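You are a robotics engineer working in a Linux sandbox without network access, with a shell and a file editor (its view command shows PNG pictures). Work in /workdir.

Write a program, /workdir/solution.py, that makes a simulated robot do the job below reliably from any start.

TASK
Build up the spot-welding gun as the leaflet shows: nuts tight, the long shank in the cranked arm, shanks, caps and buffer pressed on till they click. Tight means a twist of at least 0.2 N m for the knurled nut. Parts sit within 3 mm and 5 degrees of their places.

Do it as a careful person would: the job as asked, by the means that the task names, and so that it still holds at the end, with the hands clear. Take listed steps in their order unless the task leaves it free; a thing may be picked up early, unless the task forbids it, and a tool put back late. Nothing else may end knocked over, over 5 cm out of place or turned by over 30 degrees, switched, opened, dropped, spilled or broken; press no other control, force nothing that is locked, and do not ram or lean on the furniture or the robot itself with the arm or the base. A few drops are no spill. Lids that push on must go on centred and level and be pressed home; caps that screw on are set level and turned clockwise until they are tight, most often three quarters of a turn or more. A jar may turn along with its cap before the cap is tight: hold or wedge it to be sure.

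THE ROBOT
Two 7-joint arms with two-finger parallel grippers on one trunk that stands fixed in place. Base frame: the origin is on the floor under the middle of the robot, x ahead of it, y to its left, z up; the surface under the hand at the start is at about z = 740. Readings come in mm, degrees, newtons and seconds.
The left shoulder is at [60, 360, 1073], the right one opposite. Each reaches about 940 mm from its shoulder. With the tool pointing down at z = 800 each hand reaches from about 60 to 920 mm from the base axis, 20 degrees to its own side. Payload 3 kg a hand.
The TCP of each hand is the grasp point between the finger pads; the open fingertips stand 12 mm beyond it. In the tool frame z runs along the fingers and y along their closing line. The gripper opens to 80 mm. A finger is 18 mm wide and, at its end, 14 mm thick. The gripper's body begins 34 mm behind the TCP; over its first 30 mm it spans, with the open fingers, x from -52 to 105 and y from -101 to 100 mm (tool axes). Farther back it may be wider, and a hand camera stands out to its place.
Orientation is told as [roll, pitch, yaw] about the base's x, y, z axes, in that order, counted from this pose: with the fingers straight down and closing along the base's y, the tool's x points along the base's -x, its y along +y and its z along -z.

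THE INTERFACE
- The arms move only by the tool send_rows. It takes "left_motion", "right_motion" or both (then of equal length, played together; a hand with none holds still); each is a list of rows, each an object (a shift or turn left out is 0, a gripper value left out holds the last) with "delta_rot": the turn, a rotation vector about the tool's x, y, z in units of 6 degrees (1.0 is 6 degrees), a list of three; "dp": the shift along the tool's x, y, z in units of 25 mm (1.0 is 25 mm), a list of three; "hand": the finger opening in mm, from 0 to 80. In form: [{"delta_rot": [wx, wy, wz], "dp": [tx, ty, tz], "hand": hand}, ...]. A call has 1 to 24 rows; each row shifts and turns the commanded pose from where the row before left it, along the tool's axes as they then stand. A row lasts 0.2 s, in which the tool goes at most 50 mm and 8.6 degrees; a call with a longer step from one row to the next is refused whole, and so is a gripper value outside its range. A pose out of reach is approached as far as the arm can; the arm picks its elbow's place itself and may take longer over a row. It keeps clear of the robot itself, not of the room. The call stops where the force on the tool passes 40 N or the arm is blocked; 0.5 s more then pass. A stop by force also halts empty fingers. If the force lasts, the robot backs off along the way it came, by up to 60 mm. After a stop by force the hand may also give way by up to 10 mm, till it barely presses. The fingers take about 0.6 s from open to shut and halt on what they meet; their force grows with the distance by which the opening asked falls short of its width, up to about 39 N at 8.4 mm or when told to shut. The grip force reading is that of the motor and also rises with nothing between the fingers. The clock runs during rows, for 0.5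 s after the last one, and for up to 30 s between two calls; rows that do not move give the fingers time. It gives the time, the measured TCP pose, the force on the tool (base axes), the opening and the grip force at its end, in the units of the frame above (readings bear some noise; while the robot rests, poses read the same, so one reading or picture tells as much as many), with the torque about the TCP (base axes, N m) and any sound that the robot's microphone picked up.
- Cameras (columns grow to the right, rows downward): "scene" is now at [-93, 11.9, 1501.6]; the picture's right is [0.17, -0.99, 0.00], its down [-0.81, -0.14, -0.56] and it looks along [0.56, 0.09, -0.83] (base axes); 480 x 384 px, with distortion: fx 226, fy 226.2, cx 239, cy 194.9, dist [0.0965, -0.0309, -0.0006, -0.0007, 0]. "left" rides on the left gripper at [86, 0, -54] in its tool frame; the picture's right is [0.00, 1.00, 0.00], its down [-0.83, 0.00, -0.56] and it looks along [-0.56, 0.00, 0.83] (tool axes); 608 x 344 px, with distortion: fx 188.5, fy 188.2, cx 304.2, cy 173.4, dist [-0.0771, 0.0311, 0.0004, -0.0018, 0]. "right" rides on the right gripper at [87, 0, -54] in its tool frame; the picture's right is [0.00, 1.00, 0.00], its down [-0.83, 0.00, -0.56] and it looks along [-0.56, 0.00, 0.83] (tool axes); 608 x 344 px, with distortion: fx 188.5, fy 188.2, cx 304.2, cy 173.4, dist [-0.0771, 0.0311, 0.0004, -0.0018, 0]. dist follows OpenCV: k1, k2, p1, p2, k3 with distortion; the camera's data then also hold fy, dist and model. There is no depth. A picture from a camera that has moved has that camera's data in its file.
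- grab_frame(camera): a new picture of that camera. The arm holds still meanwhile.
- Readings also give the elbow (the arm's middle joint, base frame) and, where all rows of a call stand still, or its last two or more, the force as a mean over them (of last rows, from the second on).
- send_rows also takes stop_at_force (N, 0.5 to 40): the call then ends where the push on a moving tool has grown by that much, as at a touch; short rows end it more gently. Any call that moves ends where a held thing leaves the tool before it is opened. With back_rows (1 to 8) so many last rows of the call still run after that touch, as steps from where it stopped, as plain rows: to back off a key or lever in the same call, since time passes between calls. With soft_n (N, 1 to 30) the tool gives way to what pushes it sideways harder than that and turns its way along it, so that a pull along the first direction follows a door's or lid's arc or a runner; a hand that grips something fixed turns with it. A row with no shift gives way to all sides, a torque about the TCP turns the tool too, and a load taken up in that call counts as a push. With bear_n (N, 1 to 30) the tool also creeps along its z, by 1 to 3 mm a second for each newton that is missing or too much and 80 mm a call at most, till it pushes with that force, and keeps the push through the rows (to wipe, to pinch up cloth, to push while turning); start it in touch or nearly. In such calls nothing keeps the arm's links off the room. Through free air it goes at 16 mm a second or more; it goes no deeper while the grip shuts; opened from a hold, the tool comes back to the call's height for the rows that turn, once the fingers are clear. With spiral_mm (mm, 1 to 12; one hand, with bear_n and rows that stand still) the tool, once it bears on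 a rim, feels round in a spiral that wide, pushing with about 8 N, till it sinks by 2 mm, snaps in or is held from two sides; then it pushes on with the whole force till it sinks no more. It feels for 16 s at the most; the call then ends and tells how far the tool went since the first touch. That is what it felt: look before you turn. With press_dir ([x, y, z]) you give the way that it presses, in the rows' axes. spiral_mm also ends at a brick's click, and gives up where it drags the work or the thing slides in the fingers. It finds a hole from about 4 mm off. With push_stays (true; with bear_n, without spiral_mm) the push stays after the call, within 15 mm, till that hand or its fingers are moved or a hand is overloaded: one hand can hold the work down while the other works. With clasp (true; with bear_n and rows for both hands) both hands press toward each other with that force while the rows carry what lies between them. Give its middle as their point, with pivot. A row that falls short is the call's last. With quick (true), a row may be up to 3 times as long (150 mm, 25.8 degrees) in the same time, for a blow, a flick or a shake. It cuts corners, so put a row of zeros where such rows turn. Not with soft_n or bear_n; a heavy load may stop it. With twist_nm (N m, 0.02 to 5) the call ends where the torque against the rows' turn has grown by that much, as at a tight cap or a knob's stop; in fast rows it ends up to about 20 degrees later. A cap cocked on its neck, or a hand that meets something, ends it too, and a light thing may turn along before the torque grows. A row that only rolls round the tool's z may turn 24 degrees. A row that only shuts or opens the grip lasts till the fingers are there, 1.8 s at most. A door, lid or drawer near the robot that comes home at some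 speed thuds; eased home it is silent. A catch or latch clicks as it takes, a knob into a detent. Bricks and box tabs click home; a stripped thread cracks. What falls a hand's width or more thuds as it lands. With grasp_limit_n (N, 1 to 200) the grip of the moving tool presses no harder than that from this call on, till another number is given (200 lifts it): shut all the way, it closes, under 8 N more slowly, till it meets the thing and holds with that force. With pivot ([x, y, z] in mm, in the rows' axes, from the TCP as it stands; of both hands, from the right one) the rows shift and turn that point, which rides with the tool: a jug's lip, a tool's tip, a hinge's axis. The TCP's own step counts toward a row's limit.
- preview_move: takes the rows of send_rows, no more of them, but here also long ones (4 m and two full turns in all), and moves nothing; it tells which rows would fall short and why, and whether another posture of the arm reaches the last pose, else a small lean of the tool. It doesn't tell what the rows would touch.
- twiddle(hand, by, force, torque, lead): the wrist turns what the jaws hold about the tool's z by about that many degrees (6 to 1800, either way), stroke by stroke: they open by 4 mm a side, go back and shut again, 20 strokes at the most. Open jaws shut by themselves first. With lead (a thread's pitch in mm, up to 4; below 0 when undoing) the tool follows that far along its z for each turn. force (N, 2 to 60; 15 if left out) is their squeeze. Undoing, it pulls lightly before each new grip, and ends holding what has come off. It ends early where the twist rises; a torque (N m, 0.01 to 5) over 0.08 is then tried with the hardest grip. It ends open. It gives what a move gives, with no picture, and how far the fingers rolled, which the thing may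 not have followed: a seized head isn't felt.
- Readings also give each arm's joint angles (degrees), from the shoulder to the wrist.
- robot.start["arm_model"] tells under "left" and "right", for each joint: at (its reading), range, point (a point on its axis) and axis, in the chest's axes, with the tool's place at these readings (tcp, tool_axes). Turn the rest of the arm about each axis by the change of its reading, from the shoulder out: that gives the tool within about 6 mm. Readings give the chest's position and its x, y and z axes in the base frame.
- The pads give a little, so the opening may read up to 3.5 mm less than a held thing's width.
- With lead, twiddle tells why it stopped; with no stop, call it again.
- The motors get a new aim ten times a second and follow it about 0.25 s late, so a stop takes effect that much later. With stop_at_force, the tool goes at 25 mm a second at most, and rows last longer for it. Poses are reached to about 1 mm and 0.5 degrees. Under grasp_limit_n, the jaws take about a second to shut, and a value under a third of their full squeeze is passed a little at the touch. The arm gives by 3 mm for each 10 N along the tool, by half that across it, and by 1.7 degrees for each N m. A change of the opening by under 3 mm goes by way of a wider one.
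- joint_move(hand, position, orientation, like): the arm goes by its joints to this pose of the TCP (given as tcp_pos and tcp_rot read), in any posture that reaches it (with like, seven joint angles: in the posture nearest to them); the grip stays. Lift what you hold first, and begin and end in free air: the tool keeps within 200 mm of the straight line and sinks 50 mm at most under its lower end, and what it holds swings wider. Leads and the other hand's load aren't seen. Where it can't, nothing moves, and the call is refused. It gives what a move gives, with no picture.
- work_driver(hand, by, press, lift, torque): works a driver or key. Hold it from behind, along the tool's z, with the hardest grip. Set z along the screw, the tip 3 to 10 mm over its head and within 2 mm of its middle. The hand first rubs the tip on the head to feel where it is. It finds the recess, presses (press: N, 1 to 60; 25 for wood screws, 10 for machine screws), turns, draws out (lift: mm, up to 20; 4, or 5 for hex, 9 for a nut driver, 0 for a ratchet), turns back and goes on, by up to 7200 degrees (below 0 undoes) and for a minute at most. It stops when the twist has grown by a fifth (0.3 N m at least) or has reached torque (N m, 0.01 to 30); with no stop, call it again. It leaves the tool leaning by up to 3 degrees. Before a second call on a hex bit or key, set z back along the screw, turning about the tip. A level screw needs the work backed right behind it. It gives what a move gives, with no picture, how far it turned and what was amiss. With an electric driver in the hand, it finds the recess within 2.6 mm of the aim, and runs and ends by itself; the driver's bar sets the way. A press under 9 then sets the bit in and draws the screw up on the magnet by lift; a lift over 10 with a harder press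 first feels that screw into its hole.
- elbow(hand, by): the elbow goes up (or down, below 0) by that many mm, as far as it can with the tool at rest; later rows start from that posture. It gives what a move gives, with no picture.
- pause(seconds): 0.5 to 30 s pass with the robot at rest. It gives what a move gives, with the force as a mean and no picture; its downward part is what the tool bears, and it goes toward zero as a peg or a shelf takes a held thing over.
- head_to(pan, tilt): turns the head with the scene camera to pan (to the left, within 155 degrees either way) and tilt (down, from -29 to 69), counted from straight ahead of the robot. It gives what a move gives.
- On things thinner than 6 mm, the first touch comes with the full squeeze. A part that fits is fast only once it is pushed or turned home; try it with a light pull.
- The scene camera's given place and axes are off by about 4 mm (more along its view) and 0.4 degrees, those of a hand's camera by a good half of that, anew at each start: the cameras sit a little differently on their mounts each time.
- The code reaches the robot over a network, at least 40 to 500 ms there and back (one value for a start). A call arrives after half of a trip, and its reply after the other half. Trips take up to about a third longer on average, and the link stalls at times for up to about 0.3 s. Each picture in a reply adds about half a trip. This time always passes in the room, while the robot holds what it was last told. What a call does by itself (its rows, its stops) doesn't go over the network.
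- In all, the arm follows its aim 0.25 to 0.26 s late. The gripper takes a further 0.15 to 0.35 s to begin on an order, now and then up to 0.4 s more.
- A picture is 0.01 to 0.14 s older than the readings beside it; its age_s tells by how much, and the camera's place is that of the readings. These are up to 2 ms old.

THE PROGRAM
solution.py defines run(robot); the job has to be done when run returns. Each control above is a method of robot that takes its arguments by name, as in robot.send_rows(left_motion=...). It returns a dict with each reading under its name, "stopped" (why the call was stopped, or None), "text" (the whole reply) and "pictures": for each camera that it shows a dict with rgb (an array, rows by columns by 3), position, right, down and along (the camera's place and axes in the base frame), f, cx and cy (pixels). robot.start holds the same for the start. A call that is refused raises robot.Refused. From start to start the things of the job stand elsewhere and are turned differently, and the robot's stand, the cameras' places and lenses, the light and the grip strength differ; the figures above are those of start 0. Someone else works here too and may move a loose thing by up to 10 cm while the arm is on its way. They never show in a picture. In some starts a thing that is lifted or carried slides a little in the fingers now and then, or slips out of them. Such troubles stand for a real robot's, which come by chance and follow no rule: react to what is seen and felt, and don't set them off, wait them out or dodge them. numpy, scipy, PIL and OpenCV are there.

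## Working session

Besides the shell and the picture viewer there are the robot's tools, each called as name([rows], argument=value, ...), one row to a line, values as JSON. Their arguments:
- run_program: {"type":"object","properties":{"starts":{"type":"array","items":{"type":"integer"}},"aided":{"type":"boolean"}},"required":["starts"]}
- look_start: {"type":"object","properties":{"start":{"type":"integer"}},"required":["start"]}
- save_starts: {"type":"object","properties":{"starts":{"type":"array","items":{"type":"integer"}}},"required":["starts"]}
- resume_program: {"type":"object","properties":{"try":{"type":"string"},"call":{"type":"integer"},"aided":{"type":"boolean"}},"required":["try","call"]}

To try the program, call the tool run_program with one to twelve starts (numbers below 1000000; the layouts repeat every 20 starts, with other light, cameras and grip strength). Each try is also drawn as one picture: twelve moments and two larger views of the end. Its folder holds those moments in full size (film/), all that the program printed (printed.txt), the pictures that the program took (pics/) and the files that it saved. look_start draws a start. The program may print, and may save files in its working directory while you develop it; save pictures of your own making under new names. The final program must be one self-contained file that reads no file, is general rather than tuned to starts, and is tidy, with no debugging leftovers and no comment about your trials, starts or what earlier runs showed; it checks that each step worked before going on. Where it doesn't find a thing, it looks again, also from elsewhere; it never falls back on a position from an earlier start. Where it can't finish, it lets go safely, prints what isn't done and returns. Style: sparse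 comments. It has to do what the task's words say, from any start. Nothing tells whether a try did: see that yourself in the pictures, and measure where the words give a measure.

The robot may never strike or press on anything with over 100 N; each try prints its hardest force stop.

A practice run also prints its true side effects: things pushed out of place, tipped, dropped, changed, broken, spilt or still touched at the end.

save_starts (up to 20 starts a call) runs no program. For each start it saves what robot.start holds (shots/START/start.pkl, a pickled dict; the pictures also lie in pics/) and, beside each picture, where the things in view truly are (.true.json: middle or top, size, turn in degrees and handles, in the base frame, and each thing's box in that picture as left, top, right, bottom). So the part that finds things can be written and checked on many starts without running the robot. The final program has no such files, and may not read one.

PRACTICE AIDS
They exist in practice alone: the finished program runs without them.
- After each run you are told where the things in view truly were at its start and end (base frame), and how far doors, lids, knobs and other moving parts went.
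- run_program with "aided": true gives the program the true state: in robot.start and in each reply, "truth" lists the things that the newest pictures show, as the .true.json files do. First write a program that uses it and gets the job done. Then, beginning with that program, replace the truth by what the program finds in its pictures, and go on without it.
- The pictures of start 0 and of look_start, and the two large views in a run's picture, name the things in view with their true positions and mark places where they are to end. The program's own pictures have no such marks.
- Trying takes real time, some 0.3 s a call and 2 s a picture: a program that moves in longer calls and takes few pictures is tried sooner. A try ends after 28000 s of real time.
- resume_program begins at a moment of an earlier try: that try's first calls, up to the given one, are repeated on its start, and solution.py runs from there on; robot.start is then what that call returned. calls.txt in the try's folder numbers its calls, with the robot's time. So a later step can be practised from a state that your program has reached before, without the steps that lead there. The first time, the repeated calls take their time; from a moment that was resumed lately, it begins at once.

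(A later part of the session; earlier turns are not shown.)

```bash
cd /workdir; cat lg.py; cat sub.py
```

```text
"python lg.py RUNPREFIX [a] : trouble lines only;  python lg.py RUN STEP [v] : one step in full"
import sys,glob,re
fs=sorted(glob.glob(f'/workdir/runs/{sys.argv[1]}*/log.txt'))
for f in fs:
    L=open(f).read().split('\n'); step=None; shown=None; a=sys.argv[2:]
    if a and a[0][0].isdigit():
        ks=[int(x) for x in a[0].split(',')]
        for l in L:
            if l.startswith('STEP'): step=int(l.split()[1])
            if step in ks and (not l.startswith('    ') or a[1:]==['v'] and l[4]=='[' or a[1:]==['i'] and l[4]=='.'):
                l=re.sub(r"the force on the tool changed by as much as was asked[^\"]*","touch",l).replace("; the commanded pose is now the measured one","")
                print(re.sub(r"'stopped': .stopped in ","",l)[:330])
        continue
    print('==',f.split('/')[-2])
    tb=False
    for l in L:
        if l.startswith('STEP'): step=l
        tb=(tb or l.startswith('Traceback')) and not l.startswith('END')
        if tb: continue
        if l.startswith((' !','SURVEY','END')) or (l.startswith(' choose') and ' fit ' not in l) or (a and not l.startswith(('    ','STEP'))):
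            if step!=shown and not l.startswith('END'): print(step); shown=step
            print(l[:230])
    if any(l.startswith('Traceback') for l in L): print('\n'.join([l for l in L if l.strip()][-8:-1]))
    if not any(l.startswith('END') for l in L): print('... at',step)
def sub(f,a,b):
    f='/workdir/'+f; t=open(f).read(); assert t.count(a)==1,(f,a,t.count(a)); open(f,'w').write(t.replace(a,b))
def between(f,a,z,b):
    f='/workdir/'+f; t=open(f).read(); assert t.count(a)==1,(f,a,t.count(a)); i=t.index(a); j=t.index(z,i+1) if z else len(t); open(f,'w').write(t[:i]+b+t[j:])
```

```bash
cd /workdir && ls runs | tail -14 && python lg.py 017_ | cut -c1-200 | awk '/^==/{p=($0~/42|45|49|47/)} p' | head -170
```

```text
017_start43
017_start44
017_start45
017_start46
017_start47
017_start48
017_start49
017_start50
017_start51
f0
f10
f13
f2
f6
== 017_start42
SURVEY gun [546.8 39.3 739.6] missing [] cpu 55
STEP 6 cranked arm t556.0 pic44
 !hold p47 True [-0.5 0.1 1.4] [-1.0 -1.4 -0.7]  <T[-1.9 0.4 1.2] t0 y1>
STEP 7 large bush t624.9 pic49
 choose 39.1 relay L-3/0 y-9 large bush [685.9 144.8 752.5] t180 <T[-0.9 0.2 -0.5] t180> 10s
 !set_down
 !search large bush [350.1 -100.2 753.1]
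 !review 3 last p54 forgot [] found ['large bush [350.8 -99.9 752.0] t180'] missing []
 choose 37.4 relay R51/0 y-240 large bush [350.8 -99.9 752.0] t180 12s
 !set_down
 !search large bush [400.0 300.7 755.9]
 !review 3 last p59 forgot [] found ['large bush [404.6 293.8 751.9] t73 <T[-1.6 1.2 -0.9] t73>'] missing []
 choose 9.3 relay L31/0 y89 large bush [404.6 293.8 751.9] t73 <T[-1.6 1.2 -0.9] t73> 9s
 !set_down
 !search large bush [450.5 300.0 752.6]
 !review 3 last p64 forgot [] found ['large bush [450.4 300.9 752.0] t0 <T[-1.4 0.1 -0.0] t0>'] missing []
 !push failed calls 80 at [-0.7 -0.1 20.7] drop 3 misses [1.4 -0.2] [1.5 -0.3] [0.1 -0.0] [0.8 0.1] [-0.1 0.0] [0.9 -0.5] [0.0 -0.4] [0.3 -0.4] [0.9 0.1] [0.9 0.0] [0.8 -0.0] [1.0 -0.2] [] pitch 0
 !bring failed gap 28.8
 !set_down
 !search large bush [349.6 -99.7 752.0]
 !review 3 last p71 forgot [] found ['large bush [349.4 -99.5 752.1] t0 <T[-1.4 0.5 -0.1] t0>'] missing []
 !push failed calls 79 at [-0.5 0.6 20.3] drop 3 misses [0.8 0.5] [-0.1 0.6] [0.2 0.4] [0.3 0.4] [-0.5 0.6] [-0.3 0.6] [0.2 0.4] [-0.2 0.5] [-0.1 0.4] [-0.1 0.4] [-0.3 0.6] [-0.3 0.6] [] pitch 0
 !push calls 39 at [-0.4 0.6 3.6] drop 3 misses [0.6 0.6] [0.2 0.4] [] pitch 5
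STEP 10 side plate t1360.4 pic89
 choose 7.6 drag left [-55.4 23.0] True side plate [376.5 69.5 745.3] t0 <T[-0.5 0.5 -0.3] t0 y-0> 7s
 !search side plate [320.5 91.6 745.3]
 !review 3 last p93 forgot [] found ['side plate [329.0 88.1 745.1] t0 <T[-1.0 0.9 -0.1] t0 y0>'] missing []
STEP 14 nut t1861.4 pic110
 !push failed calls 60 at [-1.0 -0.7 23.6] drop 0 misses [0.9 0.4] [-1.5 -0.3] [0.8 -0.5] [-0.0 1.7] [-0.3 0.2] [-0.3 -1.4] [-1.9 1.6] [0.9 -1.9] [2.1 1.7] [2.1 0.2] [-0.5 -1.8] [-2.0 -1.6] [] pitch 0
 !travel failed left [496.3 14.6 855.5] [492.7 1.9 886.2] stopped in row 3 (left hand): the held thing left the tool; the commanded pose is now the measured one
 !bring failed gap 0.0
 !search nut [492.7 1.9 775.0]
 !review 3 last p116 forgot [] found [] missing ['nut']
 !review 8 last p121 forgot [] found [] missing ['nut']
 !review 26 last p139 forgot [] found [] missing ['nut']
 !review 44 last p157 forgot [] found [] missing ['nut']
 !bring failed gap 24.2
 !set_down
 !search nut [350.7 -0.5 744.4]
 !review 3 last p163 forgot [] found ['nut [347.9 -3.4 752.5] t89 <T[-0.9 0.4 -0.5] t90>'] missing ['nut']
 !travel failed right [500.9 -13.2 854.4] [501.7 -15.1 859.7] stopped in row 1 (right hand): the force on the tool passed its limit at 42 N (the readings are from after the stop); the commanded pose i
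 !bring failed gap 24.1
 !set_down
 !search nut [398.9 300.8 747.6]
 !review 3 last p168 forgot [] found ['nut [401.6 293.1 750.9] t52 <T[-1.6 0.9 -0.9] t49>'] missing ['nut']
 !bring failed gap 24.3
 !set_down
 !search nut [350.4 -201.3 748.0]
 !review 3 last p174 forgot [] found ['nut [364.8 -209.0 747.3] t0 <T[-0.8 1.0 -0.3] t0>'] missing ['nut']
 !hold p177 True [-0.1 0.5 -1.5] [0.0 -0.6 -0.0]  <T[-0.8 -0.4 1.7] t43>
 !bring failed gap 24.4
 !set_down
 !travel failed left [350.0 0.1 778.4] [491.9 18.0 843.2] stopped in row 3 (left hand): the force on the tool passed its limit at 46 N (the readings are from after the stop); the commanded pose is now
 !search nut [492.2 17.1 775.0]
 !review 3 last p180 forgot [] found ['nut [518.0 23.7 767.4] t0 <T[-2.0 -0.7 -0.4] t180>'] missing ['nut']
 choose inf None None 16s
 !search nut [518.0 23.7 767.4]
 !review 3 last p183 forgot [] found [] missing ['nut', 'nut']
 !review 6 last p186 forgot [] found ['nut [516.9 22.3 767.3] t180 <T[-0.9 0.7 -0.3] t180>'] missing ['nut']
 choose inf None None 8s
 !search nut [516.9 22.3 767.3]
 !review 3 last p189 forgot [] found ['nut [516.4 24.5 767.4] t0 <T[-0.4 -1.5 -0.4] t180>'] missing ['nut']
 choose inf None None 15s
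END calls 1384 pics 189 sim 2536.5 real 3862 cpu 349 MB 322
== 017_start45
SURVEY gun [546.0 189.7 740.0] missing [] cpu 54
STEP 0 straight arm t83.1 pic20
 !set_down
 !search side plate [349.5 75.0 745.9]
 !review 3 last p25 forgot [] found ['side plate [350.0 76.1 745.2] t0 <T[0.0 0.9 -0.2] t0 y0>'] missing []
STEP 2 nut t268.4 pic34
 !search nut [390.6 -30.7 747.7]
 !review 3 last p38 forgot [] found ['nut [449.4 -15.7 747.4] t0 <T[0.6 -0.3 -0.4] t0>'] missing []
 !take failed
 !travel failed left [445.7 208.6 857.8] [451.0 -19.0 874.9] stopped in row 5 (left hand): the held thing left the tool; the commanded pose is now the measured one
 !bring failed gap 0.2
 !search nut [451.0 -19.0 775.0]
 !review 3 last p43 forgot [] found ['nut [448.3 -23.2 747.3] t0 <T[-0.3 1.2 -0.3] t0>'] missing []
STEP 4 washer t526.4 pic50
 !bring failed gap 32.2
 !set_down
 !search washer [674.8 -49.3 755.4]
 !review 3 last p55 forgot [] found ['washer [659.2 -39.8 742.4] t0'] missing []
STEP 5 sleeve t635.2 pic59
 !travel failed left [546.0 125.1 875.2] [545.6 124.7 877.5] stopped in row 7 (left hand): the held thing left the tool; the commanded pose is now the measured one
 !bring failed gap 0.1
 !search sleeve [545.6 124.7 775.0]
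 !review 3 last p64 forgot [] found ['sleeve [502.1 214.5 791.9] t89 <T[30.9 -150.5 -22.9] t90>'] missing []
 choose 26.4 relay L17/0 y88 sleeve [502.1 214.5 791.9] t89 <T[30.9 -150.5 -22.9] t90> 19s
 !search sleeve [502.6 214.6 775.0]
 !review 3 last p68 forgot [] found [] missing ['sleeve']
 !review 8 last p73 forgot [] found [] missing ['sleeve']
 !review 26 last p91 forgot [] found [] missing ['sleeve']
 !review 44 last p109 forgot [] found [] missing ['sleeve']
 !take failed
 !search sleeve [521.6 -154.2 740.0]
 !review 3 last p112 forgot [] found [] missing ['sleeve']
 !review 8 last p117 forgot [] found [] missing ['sleeve']
 !review 26 last p135 forgot [] found [] missing ['sleeve']
 !review 44 last p153 forgot [] found [] missing ['sleeve']
END calls 597 pics 153 sim 1141.0 real 1958 cpu 252 MB 326
== 017_start47
SURVEY gun [745.5 240.0 739.5] missing [] cpu 54
STEP 5 sleeve t481.7 pic40
 choose 31.5 relay L-11/-6 y6 sleeve [862.0 146.6 749.7] t89 <T[-0.0 -0.6 -0.7] t90> 16s
 !search sleeve [862.0 146.6 749.7]
 !review 3 last p44 forgot [] found ['sleeve [861.1 146.8 749.6] t89 <T[0.9 -0.8 -0.6] t90>'] missing []
 !take failed
 choose 31.8 relay L-9/-9 y9 sleeve [861.1 146.8 749.6] t89 <T[0.9 -0.8 -0.6] t90> 17s
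 !set_down
 !search sleeve [550.2 49.0 750.4]
 !review 3 last p49 forgot [] found ['sleeve [550.2 49.7 749.8] t89 <T[0.8 0.3 -0.8] t90>'] missing []
 !seen [53, 54, 55] h-0.3 q0.44 
STEP 7 large bush t715.7 pic60
 !push calls 32 at [0.4 0.4 3.6] drop 3 misses [0.2 0.3] [] pitch 0
STEP 13 shunt t1254.1 pic86
 !push calls 20 at [-1.2 -0.4 0.9] drop 0 misses [-0.3 -0.1] [] pitch 11
STEP 15 nut t1478.9 pic95
 choose 11.5 relay R40/0 y-178 nut [896.8 -88.7 746.8] t0 <T[0.2 -0.3 0.2] t0> 7s
 !set_down
 !search nut [550.0 149.2 747.3]
 !review 3 last p100 forgot [] found ['nut [549.9 149.2 746.9] t0 <T[1.1 -0.2 0.1] t0>'] missing []
 !seen [106, 107, 108] h1.0 q0.73  <T[0.3 -1.0 1.0] t0>
STEP 18 cap t1849.2 pic117
 !reseat short shank 4:15.7 200:15.2 ['snap', 'pop', 'snap']
STEP 19 cap t1959.0 pic121
 !travel failed left [711.1 414.9 805.9] [692.9 -83.2 878.1] stopped in row 5 (left hand): the force on the tool passed its limit at 40 N (the readings are from after the stop); the commanded pose is 
 !bring failed gap 0.0
 !search cap [692.9 -83.2 775.0]
 !review 3 last p126 forgot [] found [] missing ['cap']
 !review 8 last p131 forgot [] found [] missing ['cap']
 !review 26 last p149 forgot [] found ['cap [860.2 240.6 746.3] t91'] missing []
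 choose inf None None 4s
 !search cap [860.2 240.6 746.3]
 !review 3 last p152 forgot [] found ['cap [859.3 240.8 747.9] t89 <T[-177.3 174.2 37.1] t90>'] missing []
 choose inf None None 4s
 !search cap [859.3 240.8 747.9]
 !review 3 last p155 forgot [] found ['cap [860.7 241.5 754.1] t35'] missing []
 choose 22.0 relay L3/21 y-179 cap [860.7 241.5 754.1] t35 8s
 !search cap [860.4 241.2 754.1]
 !review 3 last p159 forgot [] found ['cap [860.4 237.3 747.9] t89 <T[-178.4 177.7 37.1] t90>'] missing []
 !take failed
 choose inf None None 4s
END calls 1242 pics 159 sim 2213.0 real 3361 cpu 264 MB 265
== 017_start49
SURVEY gun [546.7 88.8 739.7] missing [] cpu 52
STEP 0 straight arm t81.6 pic20
 !set_down
 !travel failed left [374.6 -150.4 777.0] [470.0 248.1 874.9] stopped in row 3 (left hand): the held thing left the tool; the commanded pose is now the measured one
 !search nut [470.0 248.1 775.0]
 !review 3 last p25 forgot [] found ['nut [447.5 303.8 747.1] t0 <T[-0.5 1.2 -0.1] t0>'] missing []
STEP 1 clamp plate t194.4 pic30
 !search clamp plate [548.3 311.0 745.1]
 !review 3 last p34 forgot [] found ['clamp plate [489.1 321.0 745.0] t0 <T[-1.1 1.0 0.0] t0 y-0>'] missing []
 !take failed
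STEP 6 cranked arm t552.1 pic53
 !hold p56 True [-3.4 -3.4 1.7] [1.0 3.5 -12.3]  <T[0.3 1.2 1.4] t6 y-1>
STEP 10 side plate t793.7 pic74
 choose 8.4 drag right [-83.1 34.4] True side plate [387.8 93.5 745.2] t0 <T[-0.8 1.5 -0.2] t0 y-0> 6s
 !search side plate [305.2 129.7 745.2]
 !review 3 last p78 forgot [] found ['side plate [304.8 129.4 745.4] t0 <T[0.2 0.6 -0.4] t0 y-0>'] missing []
STEP 13 shunt t1209.7 pic90
 !hold p94 True [-14.2 0.8 -1.8] [3.1 -3.4 -16.1]  <T[-10.8 -4.2 18.4] t22 y-12>
 !seen [95, 96, 97] h1.0 q0.39  <T[-1.0 7.7 20.3] t23 y4>
STEP 14 nut t1272.6 pic97
 !travel failed left [488.8 64.6 853.9] [315.6 -80.0 840.3] None
 !bring failed gap 0.0
 !search nut [315.6 -80.0 775.0]
 !review 3 last p102 forgot [] found ['nut [349.8 -57.0 747.1] t180 <T[-0.8 1.0 -0.1] t180>'] missing []
```

```bash
cd /workdir && python lg.py 017_start49 13 i | cut -c1-220; python lg.py 017_start48 13 i | cut -c1-220;  python lg.py 017_start50 13 i | cut -c1-220; python lg.py 017_start42 13,14 | head -24| cut -c1-220; cat dev.py
```

```text
STEP 13 shunt t1209.7 pic90
 choose 1.3 fit L0/0 y6 shunt [528.5 473.9 747.0] t0 <T[-0.5 1.1 0.0] t0 y1> 0s
  elbow sag 127
  elbow sag 73
  approach p91 q0.78 off [0.2 0.0 0.2] 0.5  <T[-0.7 1.1 -0.2] t0 y0>
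  take gap 16.3/14.0 q0.43  <T[2.5 3.2 -0.3] t0 y4>
  register p93 host [-0.4 -0.1 35.0] -0.0  <T[0.4 1.0 0.3] t0 y0>
  hold p93 True [-0.2 0.3 -0.4] [0.7 0.4 0.1]  <T[0.9 4.4 -0.7] t0 y5>
    . at [0.2 0.4 29.6] F [-0.4 1.0 -0.9] 
    . at [0.1 0.2 23.2] F [0.5 -0.5 -1.7] 
    . at [0.1 -0.1 21.7] F [0.7 -0.3 -0.6] 
    . at [0.1 0.3 21.3] F [0.8 -0.0 0.3] 
    . at [-0.1 0.2 20.2] F [-0.0 -0.2 1.8] 
    . at [-0.7 -0.8 19.5] F [1.2 -0.7 2.4] 
    . at [0.5 -0.5 18.6] F [-1.0 -0.5 1.7] 
    . at [-0.2 -0.3 16.5] F [0.5 -1.2 0.9] 
    . at [-0.3 0.0 11.0] F [-0.4 -1.0 2.4] 
    . at [-0.3 0.1 10.3] F [-0.5 0.4 2.1] 
    . at [-0.2 -0.2 2.9] F [0.4 -0.8 1.0] 
    . at [-0.1 0.0 2.5] F [0.3 -1.2 2.1] 
    . at [-0.4 0.0 1.2] F [-0.0 -1.4 1.7] 
    . at [0.4 -0.1 0.1] F [-0.7 -0.2 1.5] 
    . at [0.5 0.0 0.0] F [-1.6 -2.6 6.1] 
    . at [0.5 0.0 0.0] F [-1.4 -1.1 4.4] 
    . at [0.0 -0.0 0.1] F [1.4 -0.7 1.7] 
  push calls 17 at [0.0 -0.0 0.1] drop 0 misses  [] pitch 1
 !hold p94 True [-14.2 0.8 -1.8] [3.1 -3.4 -16.1]  <T[-10.8 -4.2 18.4] t22 y-12>
  seen [95] h11.5 q0.37  <T[-1.0 7.7 20.3] t23 y4>
 !seen [95, 96, 97] h1.0 q0.39  <T[-1.0 7.7 20.3] t23 y4>
  fast []
STEP 13 shunt t1535.3 pic110
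 choose 1.8 fit L0/0 y81 shunt [653.1 463.9 748.7] t0 <T[0.9 -0.9 -1.7] t0 y-0> 0s
  approach p111 q0.77 off [0.3 0.0 0.2] -0.1  <T[0.6 -0.9 -1.9] t0 y0>
  take gap 14.6/14.0 q0.33  <T[-2.7 -4.8 -1.6] t0 y-4>
  register p113 host [-0.7 0.5 35.0] -0.7  <T[-0.4 -1.4 -0.5] t0 y-0>
 !hold p113 True [-0.8 0.4 1.3] [-2.6 1.2 -0.8]  <T[-4.8 -1.6 0.1] t0 y-5>
    . at [0.1 -0.2 28.1] F [-0.4 -1.4 -1.8] 
    . at [-0.4 -0.6 23.7] F [-0.3 1.0 0.5] 
    . at [0.6 -0.1 23.2] F [-0.5 0.6 1.3] 
    . at [0.6 -0.3 21.6] F [-0.0 0.4 1.2] 
    . at [-0.1 -0.5 20.2] F [-1.0 0.8 0.3] 
    . at [-0.1 -0.2 20.0] F [0.3 -0.1 2.2] 
    . at [-0.0 -0.1 20.0] F [-0.7 0.9 4.2] 
    . at [0.9 1.5 21.6] F [-0.5 0.5 0.2] 
    . at [0.9 1.5 21.1] F [-0.6 1.5 0.7] 
    . at [0.9 1.8 20.1] F [-0.5 0.9 2.2] 
    . at [1.2 1.8 19.6] F [-0.3 -1.2 5.1] 
    . at [-1.5 0.4 21.6] F [-0.5 1.3 -0.1] 
    . at [-1.5 1.6 21.1] F [0.2 0.8 -0.6] 
    . at [-1.2 0.4 19.3] F [-0.9 0.4 0.9] 
    . at [-0.6 2.1 19.0] F [-0.1 0.1 4.2] 
    . at [-1.3 0.6 17.3] F [-1.5 0.5 3.9] 
    . at [1.3 -0.3 21.1] F [0.5 1.8 0.3] 
    . at [0.8 0.5 19.2] F [-0.5 0.9 0.0] 
    . at [1.2 -0.2 18.9] F [0.6 0.1 0.7] 
    . at [2.1 0.1 17.4] F [-0.6 0.5 1.6] 
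    . at [1.3 -0.0 17.2] F [0.3 0.1 3.8] 
    . at [1.5 -0.6 16.8] F [-0.7 0.2 4.1] 
    . at [1.4 -0.4 15.5] F [-1.3 0.4 4.3] 
    . at [1.4 -0.4 15.3] F [-0.0 0.1 4.6] 
    . at [1.0 0.2 13.6] F [-1.1 -0.6 2.9] 
    . at [1.0 0.2 12.4] F [-0.7 -0.5 3.6] 
    . at [1.0 0.2 12.2] F [-1.1 -0.1 4.6] 
    . at [0.8 1.0 11.7] F [-0.4 -0.4 4.8] 
    . at [0.6 1.0 10.0] F [-0.7 0.1 3.7] 
    . at [1.6 0.2 9.5] F [-1.3 0.3 2.6] 
    . at [1.7 0.3 7.6] F [-0.4 0.5 3.5] 
    . at [1.6 -0.9 6.7] F [-1.3 -0.4 2.3] 
    . at [1.1 0.5 6.6] F [0.1 -1.4 4.5] 
    . at [1.2 0.8 6.6] F [-0.3 -2.2 7.8] 
    . at [1.1 0.8 6.5] F [-3.1 -0.9 9.1] 
    . at [1.2 0.9 6.3] F [-2.6 -1.9 11.6] 
 !push failed calls 36 at [1.2 0.9 6.3] drop 0 misses [-0.0 -0.1] [1.2 1.8] [-1.3 0.6] [] pitch 3
  register p114 host [-1.1 0.7 35.0] -0.7  <T[-0.6 -1.8 -0.5] t0 y-0>
 !hold p114 True [2.6 1.4 6.6] [0.4 -0.5 2.7]  <T[-6.8 0.5 19.3] t23 y-9>
    . at [-0.4 0.1 27.2] F [-0.3 0.6 0.7] 
    . at [-0.4 0.0 22.5] F [0.4 -0.2 -0.1] 
    . at [-0.4 0.0 22.0] F [0.5 -0.5 0.1] 
    . at [-0.7 1.1 20.7] F [0.5 0.3 -0.2] 
    . at [0.6 0.5 19.1] F [-0.0 0.2 -0.3] 
    . at [0.5 -0.2 16.6] F [0.2 -0.3 -0.6] 
    . at [-0.7 -0.9 10.9] F [-0.5 -0.0 1.3] 
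    . at [-0.4 -0.2 5.5] F [-0.2 -0.5 -0.6] 
    . at [0.5 -0.1 3.9] F [-0.1 -0.1 -0.5] 
    . at [0.7 0.2 2.4] F [1.1 0.4 0.1] 
    . at [-0.3 -0.2 1.1] F [-0.6 -0.1 -0.5] 
    . at [0.1 1.6 0.3] F [0.1 -0.5 0.6] 
    . at [0.1 0.8 -0.5] F [-0.7 0.2 2.5] 
    . at [0.3 -0.1 -1.1] F [-1.4 1.5 4.9] 
    . at [0.3 -0.1 -1.2] F [-0.7 -0.6 3.5] 
  push calls 15 at [0.3 -0.1 -1.2] drop 0 misses  [] pitch 2
  hold p115 True [-0.8 0.5 -0.6] [0.3 -0.6 -0.7]  <T[-6.7 -0.7 19.9] t23 y-9>
  seen [116] h-0.5 q0.58  <T[-5.6 -0.4 19.5] t23 y-9>
  fast []
STEP 13 shunt t1402.3 pic100
 choose 7.0 drag left [-31.8 31.8] True shunt [687.2 441.4 748.0] t0 <T[0.8 -0.4 -1.0] t0 y0> 6s
  approach p101 q0.76 off [0.2 0.4 0.1] 0.2  <T[0.6 -0.7 -1.1] t0 y0>
  slid [-31.3 31.1 0.0] of [-31.8 31.8 0.0]
 !search shunt [655.9 472.6 748.0]
 !review 3 last p104 forgot [] found ['shunt [659.8 467.7 747.6] t0 <T[0.2 -0.7 -0.6] t0 y-1>'] missing []
 choose 1.8 fit L0/0 y-59 shunt [659.8 467.7 747.6] t0 <T[0.2 -0.7 -0.6] t0 y-1> 0s
  approach p105 q0.72 off [0.1 -0.2 0.2] 0.4  <T[0.1 -0.6 -0.9] t0 y-1>
  take gap 15.1/14.0 q0.47  <T[-0.3 0.7 -0.9] t0 y-3>
  register p107 host [-0.8 0.1 35.0] 0.1  <T[0.4 -0.3 -0.2] t0 y-0>
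  hold p107 True [0.7 -0.2 -0.2] [-0.2 -1.3 0.6]  <T[-0.5 0.1 -1.3] t0 y-3>
    . at [-0.4 0.2 30.1] F [0.2 -0.3 -1.9] 
    . at [-0.6 -0.1 24.0] F [0.0 0.5 0.0] 
    . at [-0.5 -0.1 23.2] F [1.3 0.8 -0.1] 
    . at [-1.0 1.0 21.8] F [-0.3 0.1 0.1] 
    . at [0.1 0.4 21.2] F [-0.6 1.2 2.9] 
    . at [-0.3 0.0 20.3] F [0.0 0.5 2.9] 
    . at [1.1 -0.5 23.0] F [0.1 0.2 -0.4] 
    . at [2.2 -0.3 21.5] F [0.4 0.9 0.1] 
    . at [1.2 -1.8 20.3] F [-0.4 0.3 0.2] 
    . at [1.1 -0.6 20.2] F [-0.2 1.1 1.2] 
    . at [1.1 -0.6 19.6] F [-0.8 0.4 4.2] 
    . at [1.1 -0.7 17.6] F [-0.0 -0.3 2.9] 
    . at [0.1 1.6 20.0] F [0.6 0.6 0.8] 
    . at [0.4 1.9 18.5] F [-0.4 0.3 0.7] 
    . at [0.6 1.9 17.3] F [-0.4 0.4 1.7] 
    . at [1.1 0.7 16.8] F [-0.9 2.1 3.1] 
    . at [1.1 0.8 15.8] F [-0.2 0.7 2.8] 
    . at [1.1 0.8 14.1] F [0.5 0.5 2.5] 
    . at [1.1 0.8 14.1] F [-0.7 0.9 2.6] 
    . at [1.1 0.8 14.1] F [-0.3 1.4 1.9] 
    . at [0.9 0.9 7.3] F [-0.2 0.3 3.3] 
    . at [0.8 0.9 6.5] F [-0.4 1.4 2.5] 
    . at [0.9 1.2 5.6] F [-0.1 1.1 3.4] 
    . at [-0.3 0.6 4.9] F [-0.1 -0.4 3.1] 
    . at [0.5 0.8 4.2] F [-1.7 -0.5 3.1] 
    . at [0.9 1.8 4.3] F [-2.4 -1.7 4.2] 
    . at [0.9 1.8 4.3] F [-1.2 -2.1 6.6] 
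    . at [1.2 2.0 4.3] F [-2.8 -2.6 8.9] 
    . at [1.1 2.0 4.2] F [-1.0 -0.6 10.3] 
    . at [1.1 2.0 4.2] F [0.8 -1.7 11.7] 
    . at [1.1 2.0 4.2] F [-0.3 0.2 9.1] 
    . at [1.1 1.8 4.2] F [0.0 1.9 4.9] 
    . at [1.3 1.3 4.1] F [-1.1 0.9 4.3] 
    . at [1.3 1.1 4.2] F [-0.0 -0.9 1.8] 
 !push calls 34 at [1.3 1.1 4.2] drop 0 misses [-0.3 0.0] [1.1 -0.7] [] pitch 1
  hold p108 True [-0.2 0.6 -0.1] [1.5 -1.4 -0.2]  <T[-5.4 1.0 16.5] t24 y-8>
  seen [109] h1.9 q0.51  <T[-4.9 -0.3 20.8] t24 y-8>
  fast []
STEP 13 shunt t1810.8 pic105
 choose 2.2 fit L0/0 y-34 shunt [600.0 347.5 747.4] t0 <T[-1.0 0.5 -0.4] t0 y-0> 0s
  approach p106 q0.68 off [0.5 -0.1 0.0] -0.1  <T[-1.4 0.5 -0.5] t0 y-0>
  take gap 15.1/14.0 q0.45  <T[-1.7 -1.7 -0.3] t1 y-2>
  register p108 host [-1.5 -0.4 35.0] -1.0  <T[-0.8 -0.2 0.4] t0 y-0>
  hold p108 True [-0.6 -0.4 0.5] [2.4 -2.1 0.6]  <T[-2.5 1.3 1.0] t1 y-2>
  push calls 17 at [-0.4 -0.5 0.3] drop 0 misses  [] pitch 3
  hold p109 True [-0.5 -1.0 0.8] [0.6 1.2 0.9]  <T[-2.2 1.9 12.1] t14 y-2>
  seen [110] h-2.1 q0.47  <T[-4.2 4.2 11.4] t14 y-3>
  fast []
STEP 14 nut t1861.4 pic110
 choose 0.4 fit L0/0 y-59 nut [331.3 -291.7 747.4] t0 <T[-0.3 -0.3 -0.4] t0> 1s
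  approach p111 q0.79 off [1.1 -0.9 -0.0] 0.0  <T[-1.4 0.6 -0.4] t0>
  take gap 25.1/25.2 q0.54  <T[-1.1 0.4 0.8] t0>
  hold p113 True [0.0 0.0 0.0] [0.0 0.0 0.0]  <T[-0.5 -0.0 0.0] t1>
 !push failed calls 60 at [-1.0 -0.7 23.6] drop 0 misses [0.9 0.4] [-1.5 -0.3] [0.8 -0.5] [-0.0 1.7] [-0.3 0.2] [-0.3 -1.4] [-1.9 1.6] [0.9 -1.9] [2.1 1.7] [2.1 0.2] [-0.5 -1.8] [-2.0 -1.6] [] pitch 0
 !travel failed left [496.3 14.6 855.5] [492.7 1.9 886.2] stopped in row 3 (left hand): the held thing left the tool
 !bring failed gap 0.0
 !search nut [492.7 1.9 775.0]
 !review 3 last p116 forgot [] found [] missing ['nut']
 !review 8 last p121 forgot [] found [] missing ['nut']
  elbow sag 71
 !review 26 last p139 forgot [] found [] missing ['nut']
  elbow sag 65
import glob as _g,pickle,json,sys,time
for _f in sorted(_g.glob('/workdir/src/[a-y]_*.py')): exec(compile(open(_f).read(),_f,'exec'))
from tl import load,save,sheet,zoom,gam,pk,grid
np.set_printoptions(precision=2,suppress=True,linewidth=170)
def overlay(view,items,s=4,box=None,others=(),g=0.7,pad=14):
    pts=[]
    for shape,T in items:
        idx=seen_edges(view,shape,T,others,5000); pts.append(view.project(apply(T,shape.P[idx])))
    allp=np.vstack(pts)
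    if box is None:
        if not len(allp): return np.zeros((10,10,3),np.uint8)
        box=np.r_[np.maximum(allp.min(0)-pad,0),np.minimum(allp.max(0)+pad,view.size)].astype(int)
    im=gam(zoom(np.clip(view.img,0,255).astype(np.uint8),s,list(box)),g)
    for k,uv in enumerate(pts):
        for p in (uv-box[:2]+.5)*s-.5: cv2.circle(im,(int(p[0]*8),int(p[1]*8)),8,[(0,255,0),(0,255,255),(255,0,255),(255,255,0)][k%4],-1,cv2.LINE_AA,3)
    return im
def lastrun(): return sorted(_g.glob('/workdir/runs/0*'))[-1].split('/')[-1]
def kept(run,i):
    tag,d,gap,items=pk(run,i); v=View.__new__(View); v.__dict__.update(d); v.img=v.img.astype(np.float32)
    v.masks=[(hand_shape(round(gap)+1),v.tool)]; return tag,v,items
def show(run,ids=None,cols=4,s=3,box=(224,130,384,290),name='v/a.png'):
    ids=ids or range(1,1+len(_g.glob(f'/workdir/runs/{run}/p[0-9]*.pkl'))); ims=[];lab=[]
    for i in ids:
        tag,v,items=kept(run,i); ims.append(overlay(v,[(SHAPES[n],T) for n,T in items],s,np.array(box))); lab.append(f'{i} {tag}')
    sheet(ims,cols,name,lab)
class FakeArm:
    def __init__(s,n): s.name=n; s.mount=np.eye(4); s.bias=np.zeros(3); s.balance=None
def rec(run,i,raw=False):
    d=pickle.load(open(f'/workdir/runs/{run}/p{i:03d}.pkl','rb')); pic=dict(d['pic']); pic['rgb']=cv2.imdecode(pic['rgb'],1)
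    pic['position']=np.array(pic['position'])+d['bias']
    v=View(pic,d['mount']); v.tool=d['tool']; v.gap=d['gap']; v.masks=[(hand_shape(round(d['gap'])+1),v.tool)]; v.hand=d['arm']; v.balance=d['balance']; v.number=i
    return v
def npics(run): return len(_g.glob(f'/workdir/runs/{run}/p[0-9]*.pkl'))
def restore(run,i):
    "the bench as the program knew it at picture i (0: after the survey)"
    d=pickle.load(open(f'/workdir/runs/{run}/survey.pkl','rb')) if not i else pickle.load(open(f'/workdir/runs/{run}/p{i:03d}.pkl','rb'))['bench']
    b=Bench(d['gun'],d['tray'],d['leaflet']); b.outline=Solid(d['outline'],edges=False); b.parts=[]; b.load=d.get('load')
    for n,T,_,f in d['parts']:
        p=Part(n,T); b.parts.append(p)
        if f: p.step=min((s for s in STEPS if s.name==n),key=lambda s:norm((b.gun@({'gun':np.eye(4),'straight arm':STEPS[0].seat,'cranked arm':STEPS[6].seat}[s.host])@s.seat-T)[:3,3]))
    return b
def shots(run,ids,s=3,cols=4,box=None,name='v/a.png',g=0.7,size=(160,140),plain=False):
    "crops with the poses that the program fitted"
    I=pickle.load(open(f'/workdir/runs/{run}/items.pkl','rb')); ims=[]
    for i in ids:
        v=rec(run,i); it=I.get(i,[])[-2:]
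        if it: v.T=it[-1][2]
        c=v.project(apply(it[-1][1],SHAPES[it[-1][0]].centre)) if it else v.size/2
        lo=np.clip(c-np.array(size)/2,0,v.size-size).astype(int); bx=np.array(box) if box else np.r_[lo,lo+size]
        ims.append(overlay(v,[(SHAPES[n],T) for n,T,_ in it],s,bx,g=g) if it and not plain else gam(zoom(np.clip(v.img,0,255).astype(np.uint8),s,list(bx)),g))
    sheet(ims,cols,name,[str(i) for i in ids])
```

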